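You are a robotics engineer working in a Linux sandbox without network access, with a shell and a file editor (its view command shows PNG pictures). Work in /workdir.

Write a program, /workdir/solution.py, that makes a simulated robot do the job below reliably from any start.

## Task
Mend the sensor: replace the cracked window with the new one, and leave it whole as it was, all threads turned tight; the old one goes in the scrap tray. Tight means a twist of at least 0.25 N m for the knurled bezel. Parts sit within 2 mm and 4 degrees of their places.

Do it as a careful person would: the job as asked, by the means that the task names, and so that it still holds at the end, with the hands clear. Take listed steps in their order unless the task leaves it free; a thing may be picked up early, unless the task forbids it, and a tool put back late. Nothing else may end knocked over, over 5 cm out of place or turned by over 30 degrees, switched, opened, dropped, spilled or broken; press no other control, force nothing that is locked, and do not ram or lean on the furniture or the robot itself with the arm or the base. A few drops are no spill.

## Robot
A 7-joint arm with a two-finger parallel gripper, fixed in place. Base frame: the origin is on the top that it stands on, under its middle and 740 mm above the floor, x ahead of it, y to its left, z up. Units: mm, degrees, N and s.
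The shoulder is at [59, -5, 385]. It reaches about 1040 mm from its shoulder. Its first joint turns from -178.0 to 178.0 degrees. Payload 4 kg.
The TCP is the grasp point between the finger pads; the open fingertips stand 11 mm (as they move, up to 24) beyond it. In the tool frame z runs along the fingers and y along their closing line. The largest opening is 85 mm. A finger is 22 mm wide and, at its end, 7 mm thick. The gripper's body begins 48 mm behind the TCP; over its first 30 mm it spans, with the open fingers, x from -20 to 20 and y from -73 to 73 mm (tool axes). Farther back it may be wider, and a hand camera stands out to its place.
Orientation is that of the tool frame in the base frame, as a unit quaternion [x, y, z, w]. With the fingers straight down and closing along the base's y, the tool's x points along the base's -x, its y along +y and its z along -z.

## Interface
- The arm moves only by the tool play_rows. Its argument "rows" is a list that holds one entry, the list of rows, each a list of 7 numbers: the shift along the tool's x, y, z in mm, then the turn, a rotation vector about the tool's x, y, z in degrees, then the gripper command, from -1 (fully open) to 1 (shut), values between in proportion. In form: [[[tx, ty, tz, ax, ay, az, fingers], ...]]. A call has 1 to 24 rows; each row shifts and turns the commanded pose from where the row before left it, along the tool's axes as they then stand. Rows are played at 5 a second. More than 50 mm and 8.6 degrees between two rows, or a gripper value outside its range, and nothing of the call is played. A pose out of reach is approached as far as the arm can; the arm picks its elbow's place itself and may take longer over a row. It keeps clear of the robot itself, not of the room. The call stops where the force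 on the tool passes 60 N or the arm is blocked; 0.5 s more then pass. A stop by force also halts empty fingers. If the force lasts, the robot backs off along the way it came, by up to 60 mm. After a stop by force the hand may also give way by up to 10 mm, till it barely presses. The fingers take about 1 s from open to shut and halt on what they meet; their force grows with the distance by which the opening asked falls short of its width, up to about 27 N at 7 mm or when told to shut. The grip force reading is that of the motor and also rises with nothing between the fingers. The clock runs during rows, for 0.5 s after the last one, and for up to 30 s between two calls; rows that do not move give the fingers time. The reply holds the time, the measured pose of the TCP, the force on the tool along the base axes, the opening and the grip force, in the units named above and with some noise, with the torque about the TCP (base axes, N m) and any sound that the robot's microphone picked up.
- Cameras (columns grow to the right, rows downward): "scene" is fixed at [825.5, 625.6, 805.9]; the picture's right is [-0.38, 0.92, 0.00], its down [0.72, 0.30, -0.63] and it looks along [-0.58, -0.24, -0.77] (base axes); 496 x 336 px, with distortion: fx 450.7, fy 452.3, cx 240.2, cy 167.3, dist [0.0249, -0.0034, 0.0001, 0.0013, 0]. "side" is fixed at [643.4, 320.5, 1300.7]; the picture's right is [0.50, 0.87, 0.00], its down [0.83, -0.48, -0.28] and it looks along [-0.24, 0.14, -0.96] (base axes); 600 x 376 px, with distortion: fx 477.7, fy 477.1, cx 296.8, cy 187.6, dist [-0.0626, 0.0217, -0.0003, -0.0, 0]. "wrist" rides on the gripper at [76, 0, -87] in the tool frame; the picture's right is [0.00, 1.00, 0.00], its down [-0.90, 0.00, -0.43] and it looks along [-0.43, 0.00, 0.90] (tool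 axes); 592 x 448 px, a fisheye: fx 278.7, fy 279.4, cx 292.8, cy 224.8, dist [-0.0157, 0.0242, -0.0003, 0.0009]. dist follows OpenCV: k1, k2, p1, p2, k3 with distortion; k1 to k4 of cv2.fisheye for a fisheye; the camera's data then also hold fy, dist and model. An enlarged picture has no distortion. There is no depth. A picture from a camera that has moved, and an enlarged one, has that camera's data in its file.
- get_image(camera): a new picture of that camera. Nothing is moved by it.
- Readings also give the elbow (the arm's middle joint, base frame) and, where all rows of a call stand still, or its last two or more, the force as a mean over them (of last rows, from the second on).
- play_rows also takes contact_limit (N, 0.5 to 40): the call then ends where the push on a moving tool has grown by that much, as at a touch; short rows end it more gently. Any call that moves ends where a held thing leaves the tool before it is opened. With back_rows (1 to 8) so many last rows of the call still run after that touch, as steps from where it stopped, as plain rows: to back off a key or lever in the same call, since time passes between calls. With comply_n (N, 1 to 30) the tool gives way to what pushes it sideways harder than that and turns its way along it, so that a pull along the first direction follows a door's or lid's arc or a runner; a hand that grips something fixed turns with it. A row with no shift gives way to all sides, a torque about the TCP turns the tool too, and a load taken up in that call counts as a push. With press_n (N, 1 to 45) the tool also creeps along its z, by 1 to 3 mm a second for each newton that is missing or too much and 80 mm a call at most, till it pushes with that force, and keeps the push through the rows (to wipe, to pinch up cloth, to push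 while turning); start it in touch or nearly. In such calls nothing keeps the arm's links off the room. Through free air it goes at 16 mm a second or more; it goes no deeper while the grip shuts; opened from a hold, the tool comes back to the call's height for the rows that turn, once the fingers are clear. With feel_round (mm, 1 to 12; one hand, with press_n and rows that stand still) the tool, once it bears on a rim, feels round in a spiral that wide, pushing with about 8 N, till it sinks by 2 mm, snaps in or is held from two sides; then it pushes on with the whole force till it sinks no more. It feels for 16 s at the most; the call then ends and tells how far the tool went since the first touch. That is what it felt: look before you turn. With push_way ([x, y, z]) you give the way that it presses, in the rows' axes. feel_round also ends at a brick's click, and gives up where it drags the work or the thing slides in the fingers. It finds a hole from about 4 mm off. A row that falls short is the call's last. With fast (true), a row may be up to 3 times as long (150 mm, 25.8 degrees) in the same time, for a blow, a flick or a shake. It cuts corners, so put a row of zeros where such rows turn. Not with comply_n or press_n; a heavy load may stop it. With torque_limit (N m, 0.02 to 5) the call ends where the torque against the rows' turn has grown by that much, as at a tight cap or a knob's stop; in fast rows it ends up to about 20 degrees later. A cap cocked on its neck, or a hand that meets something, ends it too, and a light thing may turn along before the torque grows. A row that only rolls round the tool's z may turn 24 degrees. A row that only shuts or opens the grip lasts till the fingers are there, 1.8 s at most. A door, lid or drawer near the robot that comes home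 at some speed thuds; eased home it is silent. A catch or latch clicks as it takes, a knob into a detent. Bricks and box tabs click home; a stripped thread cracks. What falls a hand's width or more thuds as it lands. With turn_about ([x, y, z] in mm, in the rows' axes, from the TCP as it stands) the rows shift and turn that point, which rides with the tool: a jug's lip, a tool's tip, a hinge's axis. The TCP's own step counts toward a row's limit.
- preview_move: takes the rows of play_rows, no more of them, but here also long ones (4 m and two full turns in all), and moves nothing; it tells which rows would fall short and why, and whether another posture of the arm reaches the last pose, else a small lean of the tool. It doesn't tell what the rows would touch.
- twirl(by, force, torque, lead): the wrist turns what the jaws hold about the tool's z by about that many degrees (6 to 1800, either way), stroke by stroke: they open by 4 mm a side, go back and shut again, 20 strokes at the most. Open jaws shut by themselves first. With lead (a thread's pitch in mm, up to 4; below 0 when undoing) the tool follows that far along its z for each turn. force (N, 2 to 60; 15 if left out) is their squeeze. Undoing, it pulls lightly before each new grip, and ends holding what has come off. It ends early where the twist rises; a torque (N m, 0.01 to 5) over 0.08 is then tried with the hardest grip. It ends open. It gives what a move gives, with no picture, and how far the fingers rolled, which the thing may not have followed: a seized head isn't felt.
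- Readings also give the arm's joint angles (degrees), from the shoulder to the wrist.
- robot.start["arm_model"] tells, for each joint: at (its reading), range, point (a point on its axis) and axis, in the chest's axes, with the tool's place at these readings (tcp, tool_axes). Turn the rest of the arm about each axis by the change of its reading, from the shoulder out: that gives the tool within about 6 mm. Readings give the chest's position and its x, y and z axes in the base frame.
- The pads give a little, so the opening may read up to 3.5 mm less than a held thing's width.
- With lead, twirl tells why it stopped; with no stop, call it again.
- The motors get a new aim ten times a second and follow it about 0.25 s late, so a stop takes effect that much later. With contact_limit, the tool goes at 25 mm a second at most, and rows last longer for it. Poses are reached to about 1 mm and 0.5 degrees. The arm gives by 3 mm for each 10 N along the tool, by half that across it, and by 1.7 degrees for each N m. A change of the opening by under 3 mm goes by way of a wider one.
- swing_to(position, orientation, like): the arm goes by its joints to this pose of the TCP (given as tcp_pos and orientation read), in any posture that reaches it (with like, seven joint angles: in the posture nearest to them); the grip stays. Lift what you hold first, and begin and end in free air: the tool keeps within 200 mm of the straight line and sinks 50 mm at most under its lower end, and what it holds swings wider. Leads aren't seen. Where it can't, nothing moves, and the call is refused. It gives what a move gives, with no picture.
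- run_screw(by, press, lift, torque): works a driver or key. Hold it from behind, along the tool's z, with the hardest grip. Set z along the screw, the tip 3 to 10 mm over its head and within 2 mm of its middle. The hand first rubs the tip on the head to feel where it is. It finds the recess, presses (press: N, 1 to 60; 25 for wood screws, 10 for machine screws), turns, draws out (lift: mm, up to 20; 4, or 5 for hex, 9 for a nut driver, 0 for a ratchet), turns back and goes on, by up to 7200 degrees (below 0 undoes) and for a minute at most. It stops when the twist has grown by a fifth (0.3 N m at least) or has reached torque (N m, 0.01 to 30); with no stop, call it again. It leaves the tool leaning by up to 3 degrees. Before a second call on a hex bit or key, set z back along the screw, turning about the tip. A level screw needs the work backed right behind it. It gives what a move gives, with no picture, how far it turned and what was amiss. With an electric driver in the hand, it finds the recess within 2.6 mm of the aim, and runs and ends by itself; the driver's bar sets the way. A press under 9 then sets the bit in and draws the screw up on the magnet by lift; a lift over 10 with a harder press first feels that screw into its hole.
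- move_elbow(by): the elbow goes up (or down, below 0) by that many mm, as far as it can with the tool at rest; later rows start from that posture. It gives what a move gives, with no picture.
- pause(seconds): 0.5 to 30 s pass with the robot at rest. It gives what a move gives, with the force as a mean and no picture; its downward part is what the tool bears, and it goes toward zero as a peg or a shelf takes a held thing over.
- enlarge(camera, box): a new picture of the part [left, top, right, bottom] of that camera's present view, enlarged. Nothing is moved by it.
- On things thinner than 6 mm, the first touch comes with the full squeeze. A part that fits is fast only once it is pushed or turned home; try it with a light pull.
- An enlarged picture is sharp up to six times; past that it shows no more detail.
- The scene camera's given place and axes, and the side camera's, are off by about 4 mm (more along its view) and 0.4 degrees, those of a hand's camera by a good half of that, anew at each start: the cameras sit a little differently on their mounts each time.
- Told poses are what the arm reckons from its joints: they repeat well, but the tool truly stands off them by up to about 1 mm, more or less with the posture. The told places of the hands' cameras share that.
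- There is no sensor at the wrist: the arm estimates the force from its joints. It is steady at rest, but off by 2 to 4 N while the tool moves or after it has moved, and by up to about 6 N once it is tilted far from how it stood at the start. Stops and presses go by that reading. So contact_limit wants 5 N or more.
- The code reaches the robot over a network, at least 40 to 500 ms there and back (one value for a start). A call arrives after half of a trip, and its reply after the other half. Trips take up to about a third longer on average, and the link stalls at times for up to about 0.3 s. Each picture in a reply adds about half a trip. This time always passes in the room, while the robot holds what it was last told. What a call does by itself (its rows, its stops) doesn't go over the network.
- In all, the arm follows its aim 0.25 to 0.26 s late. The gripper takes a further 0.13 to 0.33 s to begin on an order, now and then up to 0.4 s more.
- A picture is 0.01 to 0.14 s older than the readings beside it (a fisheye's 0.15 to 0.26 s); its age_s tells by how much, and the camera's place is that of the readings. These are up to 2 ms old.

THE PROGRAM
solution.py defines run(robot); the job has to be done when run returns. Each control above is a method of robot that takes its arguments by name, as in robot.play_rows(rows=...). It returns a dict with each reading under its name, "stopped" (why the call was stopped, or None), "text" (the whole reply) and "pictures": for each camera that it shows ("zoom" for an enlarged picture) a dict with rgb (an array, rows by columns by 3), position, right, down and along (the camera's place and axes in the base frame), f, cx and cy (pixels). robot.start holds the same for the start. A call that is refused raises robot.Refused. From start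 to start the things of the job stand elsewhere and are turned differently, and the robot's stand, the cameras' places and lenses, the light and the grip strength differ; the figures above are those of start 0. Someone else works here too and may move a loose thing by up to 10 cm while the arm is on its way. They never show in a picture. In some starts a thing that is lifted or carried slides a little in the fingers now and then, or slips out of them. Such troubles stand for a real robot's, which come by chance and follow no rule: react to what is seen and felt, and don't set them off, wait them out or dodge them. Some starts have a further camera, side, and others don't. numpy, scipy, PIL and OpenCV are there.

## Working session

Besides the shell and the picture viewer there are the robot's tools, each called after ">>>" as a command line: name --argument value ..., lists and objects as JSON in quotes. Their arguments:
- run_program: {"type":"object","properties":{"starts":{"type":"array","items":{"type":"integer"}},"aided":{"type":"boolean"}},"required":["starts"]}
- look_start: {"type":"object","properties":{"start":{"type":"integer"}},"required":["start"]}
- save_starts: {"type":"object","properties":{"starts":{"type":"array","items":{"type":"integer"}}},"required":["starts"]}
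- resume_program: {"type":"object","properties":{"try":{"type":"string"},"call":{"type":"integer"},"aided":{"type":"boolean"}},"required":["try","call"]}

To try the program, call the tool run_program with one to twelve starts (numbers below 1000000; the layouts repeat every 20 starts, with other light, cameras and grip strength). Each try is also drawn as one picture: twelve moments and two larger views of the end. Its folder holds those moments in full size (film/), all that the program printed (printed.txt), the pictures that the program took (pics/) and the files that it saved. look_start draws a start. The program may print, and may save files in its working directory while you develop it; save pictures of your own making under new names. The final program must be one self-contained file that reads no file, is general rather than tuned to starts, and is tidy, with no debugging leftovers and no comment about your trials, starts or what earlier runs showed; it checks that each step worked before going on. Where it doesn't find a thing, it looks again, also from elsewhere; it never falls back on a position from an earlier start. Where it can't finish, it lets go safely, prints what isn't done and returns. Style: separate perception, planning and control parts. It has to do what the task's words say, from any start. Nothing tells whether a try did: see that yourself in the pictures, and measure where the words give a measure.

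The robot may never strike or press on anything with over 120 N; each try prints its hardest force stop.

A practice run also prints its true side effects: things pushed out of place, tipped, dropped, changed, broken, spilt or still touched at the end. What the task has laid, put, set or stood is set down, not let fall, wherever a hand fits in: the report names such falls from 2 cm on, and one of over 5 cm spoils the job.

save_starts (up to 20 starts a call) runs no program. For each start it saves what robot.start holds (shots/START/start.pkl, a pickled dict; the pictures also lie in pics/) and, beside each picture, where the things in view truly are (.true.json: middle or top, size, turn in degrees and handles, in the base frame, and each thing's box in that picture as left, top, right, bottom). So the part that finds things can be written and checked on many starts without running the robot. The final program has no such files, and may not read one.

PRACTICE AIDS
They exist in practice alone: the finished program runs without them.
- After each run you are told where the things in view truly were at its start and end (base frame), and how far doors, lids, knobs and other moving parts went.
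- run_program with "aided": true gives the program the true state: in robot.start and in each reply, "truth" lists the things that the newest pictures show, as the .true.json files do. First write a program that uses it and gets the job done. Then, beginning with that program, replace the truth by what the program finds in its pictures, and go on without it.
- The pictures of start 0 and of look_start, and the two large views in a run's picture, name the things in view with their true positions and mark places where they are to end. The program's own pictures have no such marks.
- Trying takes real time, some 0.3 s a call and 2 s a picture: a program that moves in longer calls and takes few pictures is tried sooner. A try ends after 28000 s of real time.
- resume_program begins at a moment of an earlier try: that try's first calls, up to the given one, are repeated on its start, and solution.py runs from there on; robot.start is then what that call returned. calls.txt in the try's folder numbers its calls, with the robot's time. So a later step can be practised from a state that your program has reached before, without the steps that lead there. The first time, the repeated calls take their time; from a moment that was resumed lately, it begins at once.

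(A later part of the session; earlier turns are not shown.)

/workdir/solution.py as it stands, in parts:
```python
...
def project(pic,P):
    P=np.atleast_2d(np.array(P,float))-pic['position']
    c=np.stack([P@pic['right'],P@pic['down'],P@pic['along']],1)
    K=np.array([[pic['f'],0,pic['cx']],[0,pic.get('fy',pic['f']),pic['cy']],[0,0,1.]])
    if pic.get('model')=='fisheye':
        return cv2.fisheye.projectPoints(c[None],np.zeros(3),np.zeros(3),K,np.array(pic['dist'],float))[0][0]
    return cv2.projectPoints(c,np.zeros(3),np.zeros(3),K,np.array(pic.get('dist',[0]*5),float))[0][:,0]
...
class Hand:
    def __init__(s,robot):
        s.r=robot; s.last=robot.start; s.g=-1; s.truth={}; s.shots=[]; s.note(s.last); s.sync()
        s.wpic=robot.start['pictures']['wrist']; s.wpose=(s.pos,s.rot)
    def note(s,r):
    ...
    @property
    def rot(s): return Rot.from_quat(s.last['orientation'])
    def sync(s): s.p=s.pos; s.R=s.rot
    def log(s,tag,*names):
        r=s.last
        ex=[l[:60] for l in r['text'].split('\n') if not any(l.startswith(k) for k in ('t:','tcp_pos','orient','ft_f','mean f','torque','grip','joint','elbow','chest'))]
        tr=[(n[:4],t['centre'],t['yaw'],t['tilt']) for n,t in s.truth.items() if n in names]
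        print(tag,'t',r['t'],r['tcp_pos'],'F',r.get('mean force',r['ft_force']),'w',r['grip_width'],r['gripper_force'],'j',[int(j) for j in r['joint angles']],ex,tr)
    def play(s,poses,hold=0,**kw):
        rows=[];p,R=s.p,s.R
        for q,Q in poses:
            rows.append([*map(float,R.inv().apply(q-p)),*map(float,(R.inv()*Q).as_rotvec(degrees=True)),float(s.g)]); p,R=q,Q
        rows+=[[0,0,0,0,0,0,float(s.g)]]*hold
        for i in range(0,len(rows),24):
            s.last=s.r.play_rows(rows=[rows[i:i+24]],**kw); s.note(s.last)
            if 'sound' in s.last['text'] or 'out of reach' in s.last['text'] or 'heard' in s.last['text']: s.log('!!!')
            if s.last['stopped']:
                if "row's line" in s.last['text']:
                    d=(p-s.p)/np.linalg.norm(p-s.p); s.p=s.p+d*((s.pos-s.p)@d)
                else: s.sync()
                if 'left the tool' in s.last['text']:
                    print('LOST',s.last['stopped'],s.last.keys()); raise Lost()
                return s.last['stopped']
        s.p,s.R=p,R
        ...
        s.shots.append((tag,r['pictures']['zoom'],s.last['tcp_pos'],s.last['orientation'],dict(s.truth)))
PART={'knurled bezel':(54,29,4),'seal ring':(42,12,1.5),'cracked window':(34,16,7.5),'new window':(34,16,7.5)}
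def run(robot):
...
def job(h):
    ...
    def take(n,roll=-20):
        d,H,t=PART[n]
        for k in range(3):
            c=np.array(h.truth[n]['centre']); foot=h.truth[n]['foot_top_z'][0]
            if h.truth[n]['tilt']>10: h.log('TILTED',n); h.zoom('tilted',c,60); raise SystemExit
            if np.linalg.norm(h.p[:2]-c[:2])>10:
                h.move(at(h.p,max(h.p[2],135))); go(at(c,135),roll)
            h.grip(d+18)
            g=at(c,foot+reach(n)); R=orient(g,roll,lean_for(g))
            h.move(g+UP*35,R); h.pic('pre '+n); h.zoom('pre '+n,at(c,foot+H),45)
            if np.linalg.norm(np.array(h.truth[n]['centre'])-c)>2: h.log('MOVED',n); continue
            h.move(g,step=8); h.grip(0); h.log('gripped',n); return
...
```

```bash
cd /workdir; mkdir -p src; cat > src/a_head.py <<'E'
"""Replace the cracked window of a laser sensor.

The bezel is unscrewed and parked, the seal ring is parked, the cracked window
goes into the scrap tray, and then the new window, the seal ring and the bezel
go back on and the bezel is turned tight. Units: mm, degrees, N, N m.
"""
from dataclasses import dataclass, replace

import cv2
import numpy as np
from scipy import ndimage
from scipy.optimize import least_squares
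from scipy.spatial.transform import Rotation

# ---------------------------------------------------------------------------
# Dimensions and shared types
# ---------------------------------------------------------------------------

UP = np.array([0.0, 0.0, 1.0])

SHOULDER = np.array([60.0, 0.0, 385.0])
UPPER_ARM, FOREARM, HAND_LENGTH = 420.8, 314.4, 309.5
FULL_OPENING = 85.3
FINGER_HALF_WIDTH = 11.0


class Mishap(Exception):
    """A step went wrong in a way that looking and trying again may cure."""


class Dropped(Mishap):
    """The held part has left the fingers."""


class GiveUp(Exception):
    """The job cannot be finished."""


def point(xy, z):
    return np.array([xy[0], xy[1], z], float)


def unit(vector):
    return vector / np.linalg.norm(vector, axis=-1, keepdims=True)


def wrap(angle):
    return (angle + 180.0) % 360.0 - 180.0


def bearing(vector):
    return np.degrees(np.arctan2(vector[1], vector[0]))


def flat_distance(a, b):
    return float(np.hypot(a[0] - b[0], a[1] - b[1]))


def azimuth(xy):
    """Direction in which the arm reaches out to a place."""
    return bearing(np.asarray(xy[:2]) - SHOULDER[:2])


def fingertip(opening):
    """How far the fingertips stand beyond the TCP at this opening."""
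    return 0.935 * np.sqrt(57.15 ** 2 - (opening / 2 - 4.9) ** 2) - 29.2


@dataclass(frozen=True, eq=False)
class Pose:
    """A tool pose, told relative to the vertical plane of the arm.

    With roll and lean at zero the fingers point down and the hand camera is
    on the side away from the base. Roll is counter-clockwise seen from above;
    lean points the fingers away from the base.
    """
    pos: np.ndarray
    roll: float = 0.0
    lean: float = 0.0

    @property
    def rot(self):
        turn = Rotation.from_euler("ZYZ", [azimuth(self.pos), -self.lean, self.roll], degrees=True)
        return turn * Rotation.from_euler("x", 180, degrees=True)

    def shifted(self, shift):
        return replace(self, pos=self.pos + shift)

    def at_height(self, z):
        return replace(self, pos=point(self.pos, z))
E
cat > src/d_control.py <<'E'
# ---------------------------------------------------------------------------
# Control: the arm and the gripper
# ---------------------------------------------------------------------------

class Arm:
    """Moves the tool to absolute poses and keeps the newest readings."""

    ROWS_PER_CALL = 24
    TOUCH_FORCE = 7.0

    def __init__(self, robot):
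        self.robot = robot
        self.reading = robot.start
        self.fingers = -1.0
        self.held_width = None
        self._aim_at_measured()

    @property
    def pos(self):
        return np.array(self.reading["tcp_pos"], float)

    @property
    def rot(self):
        return Rotation.from_quat(self.reading["orientation"])

    @property
    def opening(self):
        return self.reading["grip_width"]

    @property
    def force(self):
        return np.array(self.reading.get("mean force", self.reading["ft_force"]), float)

    def _aim_at_measured(self):
        local = Rotation.from_euler("z", -azimuth(self.pos), degrees=True) * self.rot
        along = local.apply(UP)
        lean = np.degrees(np.arctan2(along[0], -along[2]))
        roll = bearing((Rotation.from_euler("y", lean, degrees=True) * local).apply([1, 0, 0]))
        wrist = self.reading["joint angles"][6]
        self.aim = Pose(self.pos, wrist + wrap(roll - wrist), lean)
        self.aim_rot = self.rot

    def _play(self, poses, **limits):
        """Play one row for each pose; return why the arm stopped, or None."""
        for first in range(0, len(poses), self.ROWS_PER_CALL):
            start, rows = self.aim, []
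            for pose in poses[first:first + self.ROWS_PER_CALL]:
                back = self.aim_rot.inv()
                row = [*back.apply(pose.pos - self.aim.pos), *(back * pose.rot).as_rotvec(degrees=True)]
                rows.append([round(float(value), 4) for value in row + [self.fingers]])
                self.aim, self.aim_rot = pose, pose.rot
            self.reading = self.robot.play_rows(rows=[rows], **limits)
            stopped = self.reading["stopped"]
            fell_short = "out of reach" in self.reading["text"]
            if stopped and "row's line" in stopped:
                way = self.aim.pos - start.pos
                self.aim = blend(start, self.aim, (self.pos - start.pos) @ way / max(way @ way, 1e-9))
                self.aim_rot = self.aim.rot
            elif stopped or fell_short:
                self._aim_at_measured()
            if self.held_width and self.opening < self.held_width - 6:
                self.held_width = None
                raise Dropped("the part left the fingers")
            if fell_short:
                raise Mishap("a pose was out of reach")
            if stopped:
                return stopped
        return None

    def _line(self, goal, step, turn, eased=False):
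        """Poses from the present aim to the goal, at most so many mm and degrees apart."""
        start = self.aim
        angle = (abs(goal.roll - start.roll) + abs(goal.lean - start.lean)
                 + 1.3 * abs(wrap(azimuth(goal.pos) - azimuth(start.pos))))
        rows = max(np.linalg.norm(goal.pos - start.pos) / step, angle / turn) * (1.5 if eased else 1)
        shares = np.linspace(0, 1, max(int(np.ceil(rows)), 1) + 1)[1:]
        if eased:
            shares = shares ** 2 * (3 - 2 * shares)
        return [blend(start, goal, share) for share in shares]

    def move(self, goal, step=40.0):
        """Go straight to a pose through free air."""
        if self.held_width:
            step = min(step, 25.0)
        stopped = self._play(self._line(goal, step, 7.5, eased=True))
        if stopped:
            raise Mishap(f"the arm was {stopped}")

    def feel(self, goal, step=2.0, force=TOUCH_FORCE):
        """Go slowly toward a pose; tell whether something was touched on the way."""
        return bool(self._play(self._line(goal, step, 4.0), contact_limit=force))

    def roll(self, by, rise=0.0, turn=20.0, **limits):
        """Turn about the tool's axis; tell whether a limit ended the turn."""
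        goal = replace(self.aim.shifted(rise * UP), roll=self.aim.roll + by)
        return bool(self._play([self.aim] + self._line(goal, 5.0, turn), **limits))

    def rest(self, rows=3):
        self._play([self.aim] * rows)

    def settle(self, xy, tolerance=0.35):
        """Take out what is left of the sideways error at the end of a move."""
        for _ in range(4):
            miss = point(xy, 0) - point(self.pos, 0)
            if np.linalg.norm(miss) < tolerance:
                break
            self._play([self.aim.shifted(0.7 * miss)])

    def swing(self, goal, joints):
        """Go to a pose by the joints, into the posture nearest to the given one."""
        self.reading = self.robot.swing_to(position=goal.pos.tolist(), like=joints,
                                           orientation=goal.rot.as_quat().tolist())
        self._aim_at_measured()

    def open(self, width=FULL_OPENING):
        self.held_width = None
        self.fingers = float(np.clip(1 - 2 * width / FULL_OPENING, -1, 1))
        self.rest(2)

    def shut_on(self, width):
        """Shut the fingers; tell whether they hold something of this width."""
        self.fingers = 1.0
        self.rest(3)
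        holding = -3.5 < self.opening - width < 2.5
        self.held_width = width if holding else None
        return holding


def blend(a, b, share):
    """The pose that lies this share of the way from a to b."""
    return Pose(a.pos + share * (b.pos - a.pos), a.roll + share * (b.roll - a.roll),
                a.lean + share * (b.lean - a.lean))
E
cat > dev/rec.py <<'E'

import pickle as _pickle
class Rec:
    """Development wrapper: records pictures with the truth, and prints sounds and stops."""
    def __init__(s,robot):
        s._r=robot; s.start=robot.start; s.Refused=robot.Refused; s.shots=[]; s.truth={}; s.last=robot.start; s.tag='start'; s.n=0; s.trace=[]; s._note(robot.start,'start',{})
    def _note(s,r,name,kw):
        for t in r.get('truth',[]): s.truth[t['name']]=t
        if 'tcp_pos' in r:
            s.last=r
            ex=[l[:110] for l in r['text'].split('\n') if not any(l.startswith(k) for k in ('t:','tcp_pos','orient','ft_f','mean f','torque','grip','joint','elbow','chest'))]
            s.trace.append('%d %s %s t %s %s F %s T %s w %s %s j %s %s %s'%(s.n,name,{k:v for k,v in kw.items() if k!='rows'},r['t'],r['tcp_pos'],r.get('mean force',r['ft_force']),r['torque'][2],r['grip_width'],r['gripper_force'],[int(j) for j in r['joint angles']],ex,[(t['name'][:4],t['centre'],t['yaw'],t['tilt']) for t in r.get('truth',[]) if t['name'] in ('new window','seal ring','knurled bezel','cracked window')]))
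            ex=[e for e in ex if 'as much as was asked' not in e and 'torque grew' not in e]
            if ex: print('   [%d] !!'%s.n,ex)
        for cam,p in r.get('pictures',{}).items():
            q=dict(p); q['rgb']=cv2.imencode('.png',np.asarray(p['rgb']))[1]
            s.shots.append(dict(n=s.n,tag=s.tag,cam=cam,pic=q,tcp=s.last['tcp_pos'],quat=s.last['orientation'],w=s.last['grip_width'],truth=dict(s.truth)))
    def __getattr__(s,name):
        def call(**kw):
            r=getattr(s._r,name)(**kw); s.n+=1; s._note(r,name,kw); return r
        return call
    def log(s,tag,*names):
        r=s.last
        print('[%d]'%s.n,tag,r['tcp_pos'],'w',r['grip_width'],[(n[:4],t['centre'],t['yaw'],t['tilt']) for n,t in s.truth.items() if n in names])
    def save(s):
        _pickle.dump(s.shots,open('shots.pkl','wb')); open('trace.txt','w').write('\n'.join(s.trace)+'\n')
E
cat > dev/flip.py <<'E'
def project(pic,P):
    P=np.atleast_2d(np.array(P,float))-pic['position']
    c=np.stack([P@pic['right'],P@pic['down'],P@pic['along']],1)
    K=np.array([[pic['f'],0,pic['cx']],[0,pic.get('fy',pic['f']),pic['cy']],[0,0,1.]])
    return cv2.fisheye.projectPoints(c[None],np.zeros(3),np.zeros(3),K,np.array(pic['dist'],float))[0][0]
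def posture(pose):
    w=pose.pos-pose.rot.apply(HAND_LENGTH*UP)-SHOULDER; d=np.linalg.norm(w)
    el=180-np.degrees(np.arccos((UPPER_ARM**2+FOREARM**2-d*d)/(2*UPPER_ARM*FOREARM)))
    sh=np.degrees(np.arccos(w[2]/d)-np.arccos((UPPER_ARM**2+d*d-FOREARM**2)/(2*UPPER_ARM*d)))
    return [float(v) for v in (azimuth(pose.pos),sh,0,el,0,180-sh-el-pose.lean,pose.roll)]
PART={'knurled bezel':(54,29,4),'seal ring':(42,12,1.5),'cracked window':(34,16,7.5),'new window':(34,16,7.5)}
def run(robot):
    r=Rec(robot)
    try: job(r)
    finally: r.save()
def job(r):
    a=Arm(r); wp=r.start['pictures']['wrist']; p0,R0=a.pos,a.rot
    def zoom(tag,P,rad):
        r.tag=tag
        q=p0+R0.apply(a.rot.inv().apply(np.array(P)-a.pos))
        u,v=project(wp,q)[0]; half=279*rad/np.linalg.norm(q-wp['position'])
        r.enlarge(camera='wrist',box=[max(0,int(u-half)),max(0,int(v-half)),min(592,int(u+half)),min(448,int(v+half))])
    def pic(tag,cam='wrist'): r.tag=tag; r.get_image(camera=cam)
    S=np.array(r.truth['knurled bezel']['centre'][:2])
    def reach(n): d,H,t=PART[n]; return fingertip(d)+t
    a.move(a.aim.at_height(380)); g=Pose(point(S,340)); a.swing(g,posture(g)); a.move(g); print(posture(g),a.reading['joint angles'])
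    pic('survey'); a.roll(-90); pic('survey'); a.roll(180); pic('survey')
    a.move(Pose(point(S,170),90))
    for roll in (135,45,-45,-135):
        a.roll(roll-a.aim.roll); zoom('cal',point(S,94),40)
    B='knurled bezel'
    a.open(70); a.move(Pose(point(S,69+reach(B)),-135),step=15)
    for k in range(4):
        if k: a.open(68); a.roll(-285)
        a.shut_on(54); a.roll(285,285/240,turn=12); r.log('undo',B)
    az=np.radians(azimuth(S)); u=np.array([np.cos(az),np.sin(az)]); v=np.array([u[1],-u[0]])
    W=S+v*170-u*20
    def put(n,xy):
        d,H,t=PART[n]
        a.move(a.aim.at_height(104+reach(n))); a.move(Pose(point(xy,104+reach(n)))); zoom('held '+n,a.pos-UP*(reach(n)-H),45)
        a.move(Pose(point(xy,12+reach(n)))); a.feel(a.aim.shifted(-25*UP)); r.log('put',n); a.open(d+16)
    def looks(n):
        c=np.array(r.truth[n]['centre']); a.move(a.aim.shifted(45*UP)); a.move(Pose(point(c,110))); a.open()
        for roll in (-120,120,0):
            a.roll(roll-a.aim.roll); zoom('look '+n,c,60)
        pic('wide '+n); r.log('looked',n)
    def quarter(n,k):
        d,H,t=PART[n]; c=np.array(r.truth[n]['centre']); c[2]=d/2 if k%2 else H/2
        a.open(d+16)
        g=Pose(c,0,-30); z=g.rot.apply(UP)
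        tipc=c+z*5; tipc[2]=max(tipc[2],11*0.5+2)
        g=Pose(tipc-z*fingertip(d),0,-30)
        a.move(g.shifted(55*UP)); t=a.feel(g,step=5); ok=a.shut_on(d); r.log('grip %s %s'%(t,ok),n)
        off=a.rot.inv().apply(c-a.pos)
        a.move(a.aim.shifted(25*UP))
        e=Pose(c,0,60); c2=point(W,H/2 if k%2 else d/2); e=Pose(c2-e.rot.apply(off),0,60)
        a.move(e.shifted(25*UP)); r.log('turned',n); t=a.feel(e.shifted(-8*UP)); r.log('set %s %.1f'%(t,a.pos[2]-e.pos[2]),n)
        if k==0: pic('lean','scene')
        a.open(d+16); looks(n)
    def take(n):
        d,H,t=PART[n]; c=r.truth[n]['centre']; foot=r.truth[n]['foot_top_z'][0]
        a.move(a.aim.at_height(140)); a.move(Pose(point(c,140))); a.open(d+16); zoom('pre '+n,c,45); a.move(Pose(point(c,foot+reach(n)+30))); a.feel(a.aim.shifted(-30*UP),step=5); a.shut_on(d)
    for n,park in ((B,S-u*170+v*10),('seal ring',S+v*260),('cracked window',None)):
        if n!=B: take(n)
        put(n,W); looks(n)
        for k in range(4): quarter(n,k)
        if park is not None: take(n); put(n,park)
E
cat src/a_head.py src/d_control.py dev/rec.py dev/flip.py > solution.py
```

```text
(no output)
```

>>> run_program --starts '[6]' --aided true

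```text
start 6: the program ran to its end; ended at 756 s after 345 calls; force stops 0; side effects: none; picture: runs/014_start6/film.png
truly, at the start (base frame, mm): new window middle [322.0, 237.0, 8.0], turned 5.0 degrees; seal ring middle [500.0, 190.0, 88.0], turned 0.0 degrees; knurled bezel middle [500.0, 190.0, 83.0], turned 0.0 degrees; cracked window middle [500.0, 190.0, 80.0], turned 0.0 degrees; scrap tray inside top [760.0, 109.0, 4.0], turned -26.0 degrees
truly, at the end (base frame, mm): new window middle [322.0, 237.0, 8.0], turned 5.0 degrees; seal ring middle [605.0, -45.0, 6.0], turned -16.0 degrees; knurled bezel middle [348.0, 112.0, 15.0], turned -104.0 degrees; cracked window middle [559.0, 31.0, 8.0], turned -8.0 degrees; scrap tray inside top [760.0, 109.0, 4.0], turned -26.0 degrees; scrap tray middle [760.0, 109.0, 14.0], turned -26.0 degrees
, 179)]
[189] set True 1.1 [540.2, 29.4, 20.6] w 41.6 [('seal', [555.0, 30.0, 6.0], -164.0, 180)]
[200] looked [560.8, 33.0, 110.4] w 85.1 [('seal', [555.0, 30.0, 6.0], -164.0, 180)]
[204] grip False True [569.6, 33.6, 26.9] w 41.6 [('seal', [555.0, 32.0, 6.0], -164.0, 180)]
[206] turned [533.5, 29.4, 61.0] w 41.6 [('seal', [555.0, 30.0, 46.0], -87.0, 90)]
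[207] set True -0.3 [534.6, 29.2, 35.6] w 41.6 [('seal', [556.0, 31.0, 21.0], -87.0, 90)]
[218] looked [562.2, 32.2, 110.0] w 85.1 [('seal', [556.0, 30.0, 21.0], -86.0, 90)]
[222] grip False True [571.3, 32.8, 35.9] w 41.6 [('seal', [556.0, 31.0, 21.0], -86.0, 90)]
[224] turned [539.9, 29.1, 46.6] w 41.6 [('seal', [555.0, 30.0, 31.0], -7.0, 0)]
[225] set True 0.3 [541.3, 29.9, 21.8] w 41.6 [('seal', [557.0, 31.0, 6.0], -7.0, 0)]
[236] looked [562.9, 34.0, 109.8] w 85.1 [('seal', [556.0, 31.0, 6.0], -7.0, 0)]
[248] put [611.4, -45.4, 23.4] w 41.6 [('seal', [605.0, -45.0, 6.0], -16.0, 0)]
[261] put [556.1, 28.4, 30.5] w 34.0 [('crac', [551.0, 28.0, 8.0], -21.0, 0)]
[272] looked [557.4, 30.4, 109.6] w 85.1 [('crac', [551.0, 28.0, 8.0], -21.0, 0)]
[276] grip False True [567.1, 31.0, 27.7] w 34.0 [('crac', [550.0, 30.0, 8.0], -21.0, 0)]
[278] turned [536.6, 29.1, 58.1] w 34.0 [('crac', [556.0, 30.0, 42.0], -86.0, 90)]
[279] set True 0.1 [537.1, 29.3, 33.4] w 34.0 [('crac', [557.0, 31.0, 17.0], -86.0, 90)]
[291] looked [564.2, 35.2, 110.5] w 85.1 [('crac', [557.0, 32.0, 17.0], -86.0, 90)]
[295] grip False True [573.4, 35.5, 33.3] w 33.7 [('crac', [556.0, 34.0, 17.0], -87.0, 90)]
[297] turned [540.9, 29.9, 50.5] w 33.7 [('crac', [557.0, 31.0, 33.0], -162.0, 179)]
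[298] set True 0.8 [540.8, 29.7, 25.4] w 33.7 [('crac', [558.0, 31.0, 8.0], -162.0, 179)]
[309] looked [566.3, 33.2, 110.1] w 85.1 [('crac', [558.0, 31.0, 8.0], -162.0, 180)]
[313] grip False True [575.3, 34.0, 27.4] w 33.1 [('crac', [558.0, 33.0, 8.0], -163.0, 180)]
[315] turned [537.7, 29.7, 60.3] w 33.1 [('crac', [557.0, 31.0, 42.0], -87.0, 90)]
[316] set True 0.0 [538.2, 28.8, 34.5] w 33.1 [('crac', [558.0, 30.0, 17.0], -87.0, 90)]
[327] looked [567.3, 32.5, 110.5] w 85.1 [('crac', [558.0, 30.0, 17.0], -86.0, 90)]
[331] grip False True [575.5, 33.6, 31.7] w 33.1 [('crac', [557.0, 32.0, 17.0], -85.0, 90)]
[333] turned [543.1, 29.6, 50.0] w 33.1 [('crac', [558.0, 31.0, 32.0], -8.0, 1)]
[334] set True 0.6 [543.8, 29.9, 26.4] w 33.1 [('crac', [559.0, 31.0, 8.0], -8.0, 1)]
[345] looked [568.5, 33.8, 109.9] w 85.1 [('crac', [559.0, 31.0, 8.0], -8.0, 0)]
```

```bash
cd /workdir && ls -la . src dev runs && cat src/a_head.py && cat src/d_control.py
```

```text
.:
total 48
drwxr-xr-x  8 agent agent  4096 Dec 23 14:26 .
drwxr-xr-x 22 root  root   4096 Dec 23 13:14 ..
drwxr-xr-x  2 agent agent  4096 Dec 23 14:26 dev
drwxr-xr-x  2 agent agent  4096 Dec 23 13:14 pics
drwxr-xr-x 17 agent agent  4096 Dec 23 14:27 runs
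drwxr-xr-x 42 agent agent  4096 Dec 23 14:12 shots
-rw-r--r--  1 agent agent 13923 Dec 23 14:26 solution.py
drwxr-xr-x  2 agent agent  4096 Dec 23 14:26 src
drwxr-xr-x  3 agent agent  4096 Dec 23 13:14 start0

dev:
total 23500
drwxr-xr-x 2 agent agent    4096 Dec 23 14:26 .
drwxr-xr-x 8 agent agent    4096 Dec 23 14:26 ..
-rw-r--r-- 1 agent agent    8936 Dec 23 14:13 aided.py
-rw-r--r-- 1 agent agent    2955 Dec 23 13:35 base.py
-rw-r--r-- 1 agent agent    3865 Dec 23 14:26 flip.py
-rw-r--r-- 1 agent agent 2865962 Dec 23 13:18 m_scene0.png
-rw-r--r-- 1 agent agent 2901230 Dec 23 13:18 m_scene1.png
-rw-r--r-- 1 agent agent 2959830 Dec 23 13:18 m_side0.png
-rw-r--r-- 1 agent agent 2972836 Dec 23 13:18 m_side1.png
-rw-r--r-- 1 agent agent 2885946 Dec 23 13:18 m_wrist0.png
-rw-r--r-- 1 agent agent 2933419 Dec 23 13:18 m_wrist1.png
-rw-r--r-- 1 agent agent     488 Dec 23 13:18 mont.py
-rwxr-xr-x 1 agent agent     276 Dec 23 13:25 pr.sh
-rw-r--r-- 1 agent agent    1950 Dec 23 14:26 rec.py
-rw-r--r-- 1 agent agent     774 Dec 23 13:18 summ.py
-rw-r--r-- 1 agent agent     726 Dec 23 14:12 summ2.py
-rw-r--r-- 1 agent agent 3655417 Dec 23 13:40 t.png
-rw-r--r-- 1 agent agent 2818657 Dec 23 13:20 t2.png
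-rw-r--r-- 1 agent agent     655 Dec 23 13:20 tile.py

runs:
total 68
drwxr-xr-x 17 agent agent 4096 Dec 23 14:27 .
drwxr-xr-x  8 agent agent 4096 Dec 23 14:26 ..
drwxr-xr-x  4 agent agent 4096 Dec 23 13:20 002_start2
drwxr-xr-x  4 agent agent 4096 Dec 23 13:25 003_start2
drwxr-xr-x  4 agent agent 4096 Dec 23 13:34 004_start2
drwxr-xr-x  4 agent agent 4096 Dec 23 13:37 005_start2
drwxr-xr-x  4 agent agent 4096 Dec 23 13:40 006_start2
drwxr-xr-x  4 agent agent 4096 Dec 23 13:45 007_start2
drwxr-xr-x  3 agent agent 4096 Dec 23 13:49 008_start2
drwxr-xr-x  3 agent agent 4096 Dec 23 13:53 009_start2
drwxr-xr-x  3 agent agent 4096 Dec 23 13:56 010_start2
drwxr-xr-x  4 agent agent 4096 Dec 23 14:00 011_start2
drwxr-xr-x  4 agent agent 4096 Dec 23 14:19 013_start0
drwxr-xr-x  4 agent agent 4096 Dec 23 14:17 013_start1
drwxr-xr-x  4 agent agent 4096 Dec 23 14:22 013_start4
drwxr-xr-x  4 agent agent 4096 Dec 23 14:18 013_start6
drwxr-xr-x  4 agent agent 4096 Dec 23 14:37 014_start6

src:
total 20
drwxr-xr-x 2 agent agent 4096 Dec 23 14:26 .
drwxr-xr-x 8 agent agent 4096 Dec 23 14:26 ..
-rw-r--r-- 1 agent agent 2502 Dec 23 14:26 a_head.py
-rw-r--r-- 1 agent agent 5606 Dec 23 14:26 d_control.py
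"""Replace the cracked window of a laser sensor.

The bezel is unscrewed and parked, the seal ring is parked, the cracked window
goes into the scrap tray, and then the new window, the seal ring and the bezel
go back on and the bezel is turned tight. Units: mm, degrees, N, N m.
"""
from dataclasses import dataclass, replace

import cv2
import numpy as np
from scipy import ndimage
from scipy.optimize import least_squares
from scipy.spatial.transform import Rotation

# ---------------------------------------------------------------------------
# Dimensions and shared types
# ---------------------------------------------------------------------------

UP = np.array([0.0, 0.0, 1.0])

SHOULDER = np.array([60.0, 0.0, 385.0])
UPPER_ARM, FOREARM, HAND_LENGTH = 420.8, 314.4, 309.5
FULL_OPENING = 85.3
FINGER_HALF_WIDTH = 11.0


class Mishap(Exception):
    """A step went wrong in a way that looking and trying again may cure."""


class Dropped(Mishap):
    """The held part has left the fingers."""


class GiveUp(Exception):
    """The job cannot be finished."""


def point(xy, z):
    return np.array([xy[0], xy[1], z], float)


def unit(vector):
    return vector / np.linalg.norm(vector, axis=-1, keepdims=True)


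def wrap(angle):
    return (angle + 180.0) % 360.0 - 180.0


def bearing(vector):
    return np.degrees(np.arctan2(vector[1], vector[0]))


def flat_distance(a, b):
    return float(np.hypot(a[0] - b[0], a[1] - b[1]))


def azimuth(xy):
    """Direction in which the arm reaches out to a place."""
    return bearing(np.asarray(xy[:2]) - SHOULDER[:2])


def fingertip(opening):
    """How far the fingertips stand beyond the TCP at this opening."""
    return 0.935 * np.sqrt(57.15 ** 2 - (opening / 2 - 4.9) ** 2) - 29.2


@dataclass(frozen=True, eq=False)
class Pose:
    """A tool pose, told relative to the vertical plane of the arm.

    With roll and lean at zero the fingers point down and the hand camera is
    on the side away from the base. Roll is counter-clockwise seen from above;
    lean points the fingers away from the base.
    """
    pos: np.ndarray
    roll: float = 0.0
    lean: float = 0.0

    @property
    def rot(self):
        turn = Rotation.from_euler("ZYZ", [azimuth(self.pos), -self.lean, self.roll], degrees=True)
        return turn * Rotation.from_euler("x", 180, degrees=True)

    def shifted(self, shift):
        return replace(self, pos=self.pos + shift)

    def at_height(self, z):
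        return replace(self, pos=point(self.pos, z))
# ---------------------------------------------------------------------------
# Control: the arm and the gripper
# ---------------------------------------------------------------------------

class Arm:
    """Moves the tool to absolute poses and keeps the newest readings."""

    ROWS_PER_CALL = 24
    TOUCH_FORCE = 7.0

    def __init__(self, robot):
        self.robot = robot
        self.reading = robot.start
        self.fingers = -1.0
        self.held_width = None
        self._aim_at_measured()

    @property
    def pos(self):
        return np.array(self.reading["tcp_pos"], float)

    @property
    def rot(self):
        return Rotation.from_quat(self.reading["orientation"])

    @property
    def opening(self):
        return self.reading["grip_width"]

    @property
    def force(self):
        return np.array(self.reading.get("mean force", self.reading["ft_force"]), float)

    def _aim_at_measured(self):
        local = Rotation.from_euler("z", -azimuth(self.pos), degrees=True) * self.rot
        along = local.apply(UP)
        lean = np.degrees(np.arctan2(along[0], -along[2]))
        roll = bearing((Rotation.from_euler("y", lean, degrees=True) * local).apply([1, 0, 0]))
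        wrist = self.reading["joint angles"][6]
        self.aim = Pose(self.pos, wrist + wrap(roll - wrist), lean)
        self.aim_rot = self.rot

    def _play(self, poses, **limits):
        """Play one row for each pose; return why the arm stopped, or None."""
        for first in range(0, len(poses), self.ROWS_PER_CALL):
            start, rows = self.aim, []
            for pose in poses[first:first + self.ROWS_PER_CALL]:
                back = self.aim_rot.inv()
                row = [*back.apply(pose.pos - self.aim.pos), *(back * pose.rot).as_rotvec(degrees=True)]
                rows.append([round(float(value), 4) for value in row + [self.fingers]])
                self.aim, self.aim_rot = pose, pose.rot
            self.reading = self.robot.play_rows(rows=[rows], **limits)
            stopped = self.reading["stopped"]
            fell_short = "out of reach" in self.reading["text"]
            if stopped and "row's line" in stopped:
                way = self.aim.pos - start.pos
                self.aim = blend(start, self.aim, (self.pos - start.pos) @ way / max(way @ way, 1e-9))
                self.aim_rot = self.aim.rot
            elif stopped or fell_short:
                self._aim_at_measured()
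            if self.held_width and self.opening < self.held_width - 6:
                self.held_width = None
                raise Dropped("the part left the fingers")
            if fell_short:
                raise Mishap("a pose was out of reach")
            if stopped:
                return stopped
        return None

    def _line(self, goal, step, turn, eased=False):
        """Poses from the present aim to the goal, at most so many mm and degrees apart."""
        start = self.aim
        angle = (abs(goal.roll - start.roll) + abs(goal.lean - start.lean)
                 + 1.3 * abs(wrap(azimuth(goal.pos) - azimuth(start.pos))))
        rows = max(np.linalg.norm(goal.pos - start.pos) / step, angle / turn) * (1.5 if eased else 1)
        shares = np.linspace(0, 1, max(int(np.ceil(rows)), 1) + 1)[1:]
        if eased:
            shares = shares ** 2 * (3 - 2 * shares)
        return [blend(start, goal, share) for share in shares]

    def move(self, goal, step=40.0):
        """Go straight to a pose through free air."""
        if self.held_width:
            step = min(step, 25.0)
        stopped = self._play(self._line(goal, step, 7.5, eased=True))
        if stopped:
            raise Mishap(f"the arm was {stopped}")

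    def feel(self, goal, step=2.0, force=TOUCH_FORCE):
        """Go slowly toward a pose; tell whether something was touched on the way."""
        return bool(self._play(self._line(goal, step, 4.0), contact_limit=force))

    def roll(self, by, rise=0.0, turn=20.0, **limits):
        """Turn about the tool's axis; tell whether a limit ended the turn."""
        goal = replace(self.aim.shifted(rise * UP), roll=self.aim.roll + by)
        return bool(self._play([self.aim] + self._line(goal, 5.0, turn), **limits))

    def rest(self, rows=3):
        self._play([self.aim] * rows)

    def settle(self, xy, tolerance=0.35):
        """Take out what is left of the sideways error at the end of a move."""
        for _ in range(4):
            miss = point(xy, 0) - point(self.pos, 0)
            if np.linalg.norm(miss) < tolerance:
                break
            self._play([self.aim.shifted(0.7 * miss)])

    def swing(self, goal, joints):
        """Go to a pose by the joints, into the posture nearest to the given one."""
        self.reading = self.robot.swing_to(position=goal.pos.tolist(), like=joints,
                                           orientation=goal.rot.as_quat().tolist())
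        self._aim_at_measured()

    def open(self, width=FULL_OPENING):
        self.held_width = None
        self.fingers = float(np.clip(1 - 2 * width / FULL_OPENING, -1, 1))
        self.rest(2)

    def shut_on(self, width):
        """Shut the fingers; tell whether they hold something of this width."""
        self.fingers = 1.0
        self.rest(3)
        holding = -3.5 < self.opening - width < 2.5
        self.held_width = width if holding else None
        return holding


def blend(a, b, share):
    """The pose that lies this share of the way from a to b."""
    return Pose(a.pos + share * (b.pos - a.pos), a.roll + share * (b.roll - a.roll),
                a.lean + share * (b.lean - a.lean))
```

```bash
cd /workdir && cat dev/rec.py && cat dev/flip.py && cat dev/tile.py dev/pr.sh
```

```text
import pickle as _pickle
class Rec:
    """Development wrapper: records pictures with the truth, and prints sounds and stops."""
    def __init__(s,robot):
        s._r=robot; s.start=robot.start; s.Refused=robot.Refused; s.shots=[]; s.truth={}; s.last=robot.start; s.tag='start'; s.n=0; s.trace=[]; s._note(robot.start,'start',{})
    def _note(s,r,name,kw):
        for t in r.get('truth',[]): s.truth[t['name']]=t
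        if 'tcp_pos' in r:
            s.last=r
            ex=[l[:110] for l in r['text'].split('\n') if not any(l.startswith(k) for k in ('t:','tcp_pos','orient','ft_f','mean f','torque','grip','joint','elbow','chest'))]
            s.trace.append('%d %s %s t %s %s F %s T %s w %s %s j %s %s %s'%(s.n,name,{k:v for k,v in kw.items() if k!='rows'},r['t'],r['tcp_pos'],r.get('mean force',r['ft_force']),r['torque'][2],r['grip_width'],r['gripper_force'],[int(j) for j in r['joint angles']],ex,[(t['name'][:4],t['centre'],t['yaw'],t['tilt']) for t in r.get('truth',[]) if t['name'] in ('new window','seal ring','knurled bezel','cracked window')]))
            ex=[e for e in ex if 'as much as was asked' not in e and 'torque grew' not in e]
            if ex: print('   [%d] !!'%s.n,ex)
        for cam,p in r.get('pictures',{}).items():
            q=dict(p); q['rgb']=cv2.imencode('.png',np.asarray(p['rgb']))[1]
            s.shots.append(dict(n=s.n,tag=s.tag,cam=cam,pic=q,tcp=s.last['tcp_pos'],quat=s.last['orientation'],w=s.last['grip_width'],truth=dict(s.truth)))
    def __getattr__(s,name):
        def call(**kw):
            r=getattr(s._r,name)(**kw); s.n+=1; s._note(r,name,kw); return r
        return call
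    def log(s,tag,*names):
        r=s.last
        print('[%d]'%s.n,tag,r['tcp_pos'],'w',r['grip_width'],[(n[:4],t['centre'],t['yaw'],t['tilt']) for n,t in s.truth.items() if n in names])
    def save(s):
        _pickle.dump(s.shots,open('shots.pkl','wb')); open('trace.txt','w').write('\n'.join(s.trace)+'\n')
def project(pic,P):
    P=np.atleast_2d(np.array(P,float))-pic['position']
    c=np.stack([P@pic['right'],P@pic['down'],P@pic['along']],1)
    K=np.array([[pic['f'],0,pic['cx']],[0,pic.get('fy',pic['f']),pic['cy']],[0,0,1.]])
    return cv2.fisheye.projectPoints(c[None],np.zeros(3),np.zeros(3),K,np.array(pic['dist'],float))[0][0]
def posture(pose):
    w=pose.pos-pose.rot.apply(HAND_LENGTH*UP)-SHOULDER; d=np.linalg.norm(w)
    el=180-np.degrees(np.arccos((UPPER_ARM**2+FOREARM**2-d*d)/(2*UPPER_ARM*FOREARM)))
    sh=np.degrees(np.arccos(w[2]/d)-np.arccos((UPPER_ARM**2+d*d-FOREARM**2)/(2*UPPER_ARM*d)))
    return [float(v) for v in (azimuth(pose.pos),sh,0,el,0,180-sh-el-pose.lean,pose.roll)]
PART={'knurled bezel':(54,29,4),'seal ring':(42,12,1.5),'cracked window':(34,16,7.5),'new window':(34,16,7.5)}
def run(robot):
    r=Rec(robot)
    try: job(r)
    finally: r.save()
def job(r):
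    a=Arm(r); wp=r.start['pictures']['wrist']; p0,R0=a.pos,a.rot
    def zoom(tag,P,rad):
        r.tag=tag
        q=p0+R0.apply(a.rot.inv().apply(np.array(P)-a.pos))
        u,v=project(wp,q)[0]; half=279*rad/np.linalg.norm(q-wp['position'])
        r.enlarge(camera='wrist',box=[max(0,int(u-half)),max(0,int(v-half)),min(592,int(u+half)),min(448,int(v+half))])
    def pic(tag,cam='wrist'): r.tag=tag; r.get_image(camera=cam)
    S=np.array(r.truth['knurled bezel']['centre'][:2])
    def reach(n): d,H,t=PART[n]; return fingertip(d)+t
    a.move(a.aim.at_height(380)); g=Pose(point(S,340)); a.swing(g,posture(g)); a.move(g); print(posture(g),a.reading['joint angles'])
    pic('survey'); a.roll(-90); pic('survey'); a.roll(180); pic('survey')
    a.move(Pose(point(S,170),90))
    for roll in (135,45,-45,-135):
        a.roll(roll-a.aim.roll); zoom('cal',point(S,94),40)
    B='knurled bezel'
    a.open(70); a.move(Pose(point(S,69+reach(B)),-135),step=15)
    for k in range(4):
        if k: a.open(68); a.roll(-285)
        a.shut_on(54); a.roll(285,285/240,turn=12); r.log('undo',B)
    az=np.radians(azimuth(S)); u=np.array([np.cos(az),np.sin(az)]); v=np.array([u[1],-u[0]])
    W=S+v*170-u*20
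    def put(n,xy):
        d,H,t=PART[n]
        a.move(a.aim.at_height(104+reach(n))); a.move(Pose(point(xy,104+reach(n)))); zoom('held '+n,a.pos-UP*(reach(n)-H),45)
        a.move(Pose(point(xy,12+reach(n)))); a.feel(a.aim.shifted(-25*UP)); r.log('put',n); a.open(d+16)
    def looks(n):
        c=np.array(r.truth[n]['centre']); a.move(a.aim.shifted(45*UP)); a.move(Pose(point(c,110))); a.open()
        for roll in (-120,120,0):
            a.roll(roll-a.aim.roll); zoom('look '+n,c,60)
        pic('wide '+n); r.log('looked',n)
    def quarter(n,k):
        d,H,t=PART[n]; c=np.array(r.truth[n]['centre']); c[2]=d/2 if k%2 else H/2
        a.open(d+16)
        g=Pose(c,0,-30); z=g.rot.apply(UP)
        tipc=c+z*5; tipc[2]=max(tipc[2],11*0.5+2)
        g=Pose(tipc-z*fingertip(d),0,-30)
        a.move(g.shifted(55*UP)); t=a.feel(g,step=5); ok=a.shut_on(d); r.log('grip %s %s'%(t,ok),n)
        off=a.rot.inv().apply(c-a.pos)
        a.move(a.aim.shifted(25*UP))
        e=Pose(c,0,60); c2=point(W,H/2 if k%2 else d/2); e=Pose(c2-e.rot.apply(off),0,60)
        a.move(e.shifted(25*UP)); r.log('turned',n); t=a.feel(e.shifted(-8*UP)); r.log('set %s %.1f'%(t,a.pos[2]-e.pos[2]),n)
        if k==0: pic('lean','scene')
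        a.open(d+16); looks(n)
    def take(n):
        d,H,t=PART[n]; c=r.truth[n]['centre']; foot=r.truth[n]['foot_top_z'][0]
        a.move(a.aim.at_height(140)); a.move(Pose(point(c,140))); a.open(d+16); zoom('pre '+n,c,45); a.move(Pose(point(c,foot+reach(n)+30))); a.feel(a.aim.shifted(-30*UP),step=5); a.shut_on(d)
    for n,park in ((B,S-u*170+v*10),('seal ring',S+v*260),('cracked window',None)):
        if n!=B: take(n)
        put(n,W); looks(n)
        for k in range(4): quarter(n,k)
        if park is not None: take(n); put(n,park)
import sys,cv2,numpy as np
out=sys.argv[1]; cols=int(sys.argv[2]); S=int(sys.argv[3]); fs=sys.argv[4:]
ims=[]
for f in fs:
    im=cv2.imread(f); k=S/max(im.shape[:2]); im=cv2.resize(im,None,fx=k,fy=k,interpolation=cv2.INTER_AREA if k<1 else cv2.INTER_CUBIC)
    ims.append(im)
H=max(i.shape[0] for i in ims)
o=[]
for f,im in zip(fs,ims):
    c=np.zeros((H,S,3),np.uint8); c[:im.shape[0],:im.shape[1]]=im[:H,:S]
    p=f.split('/')
    cv2.putText(c,(p[1] if p[0]=='runs' else '')+' '+p[-1][:-4],(4,14),0,0.45,(0,255,255),1); o.append(c)
while len(o)%cols: o.append(o[0]*0)
cv2.imwrite(out,np.vstack([np.hstack(o[i:i+cols]) for i in range(0,len(o),cols)]))
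#!/bin/bash
d=$(ls -d runs/* | tail -1); [ -n "$1" ] && d=$(ls -d runs/$1*)
echo $d; grep -v '^zoom' $d/printed.txt | sed -e 's/chest position.*1.0\]\]//' -e "s/'size': [^]]*\], //" -e "s/joints allow a turn about the tool's z of/allow/" -e 's/elbow: [^]]*\]; //' -e "s/'//g"
```

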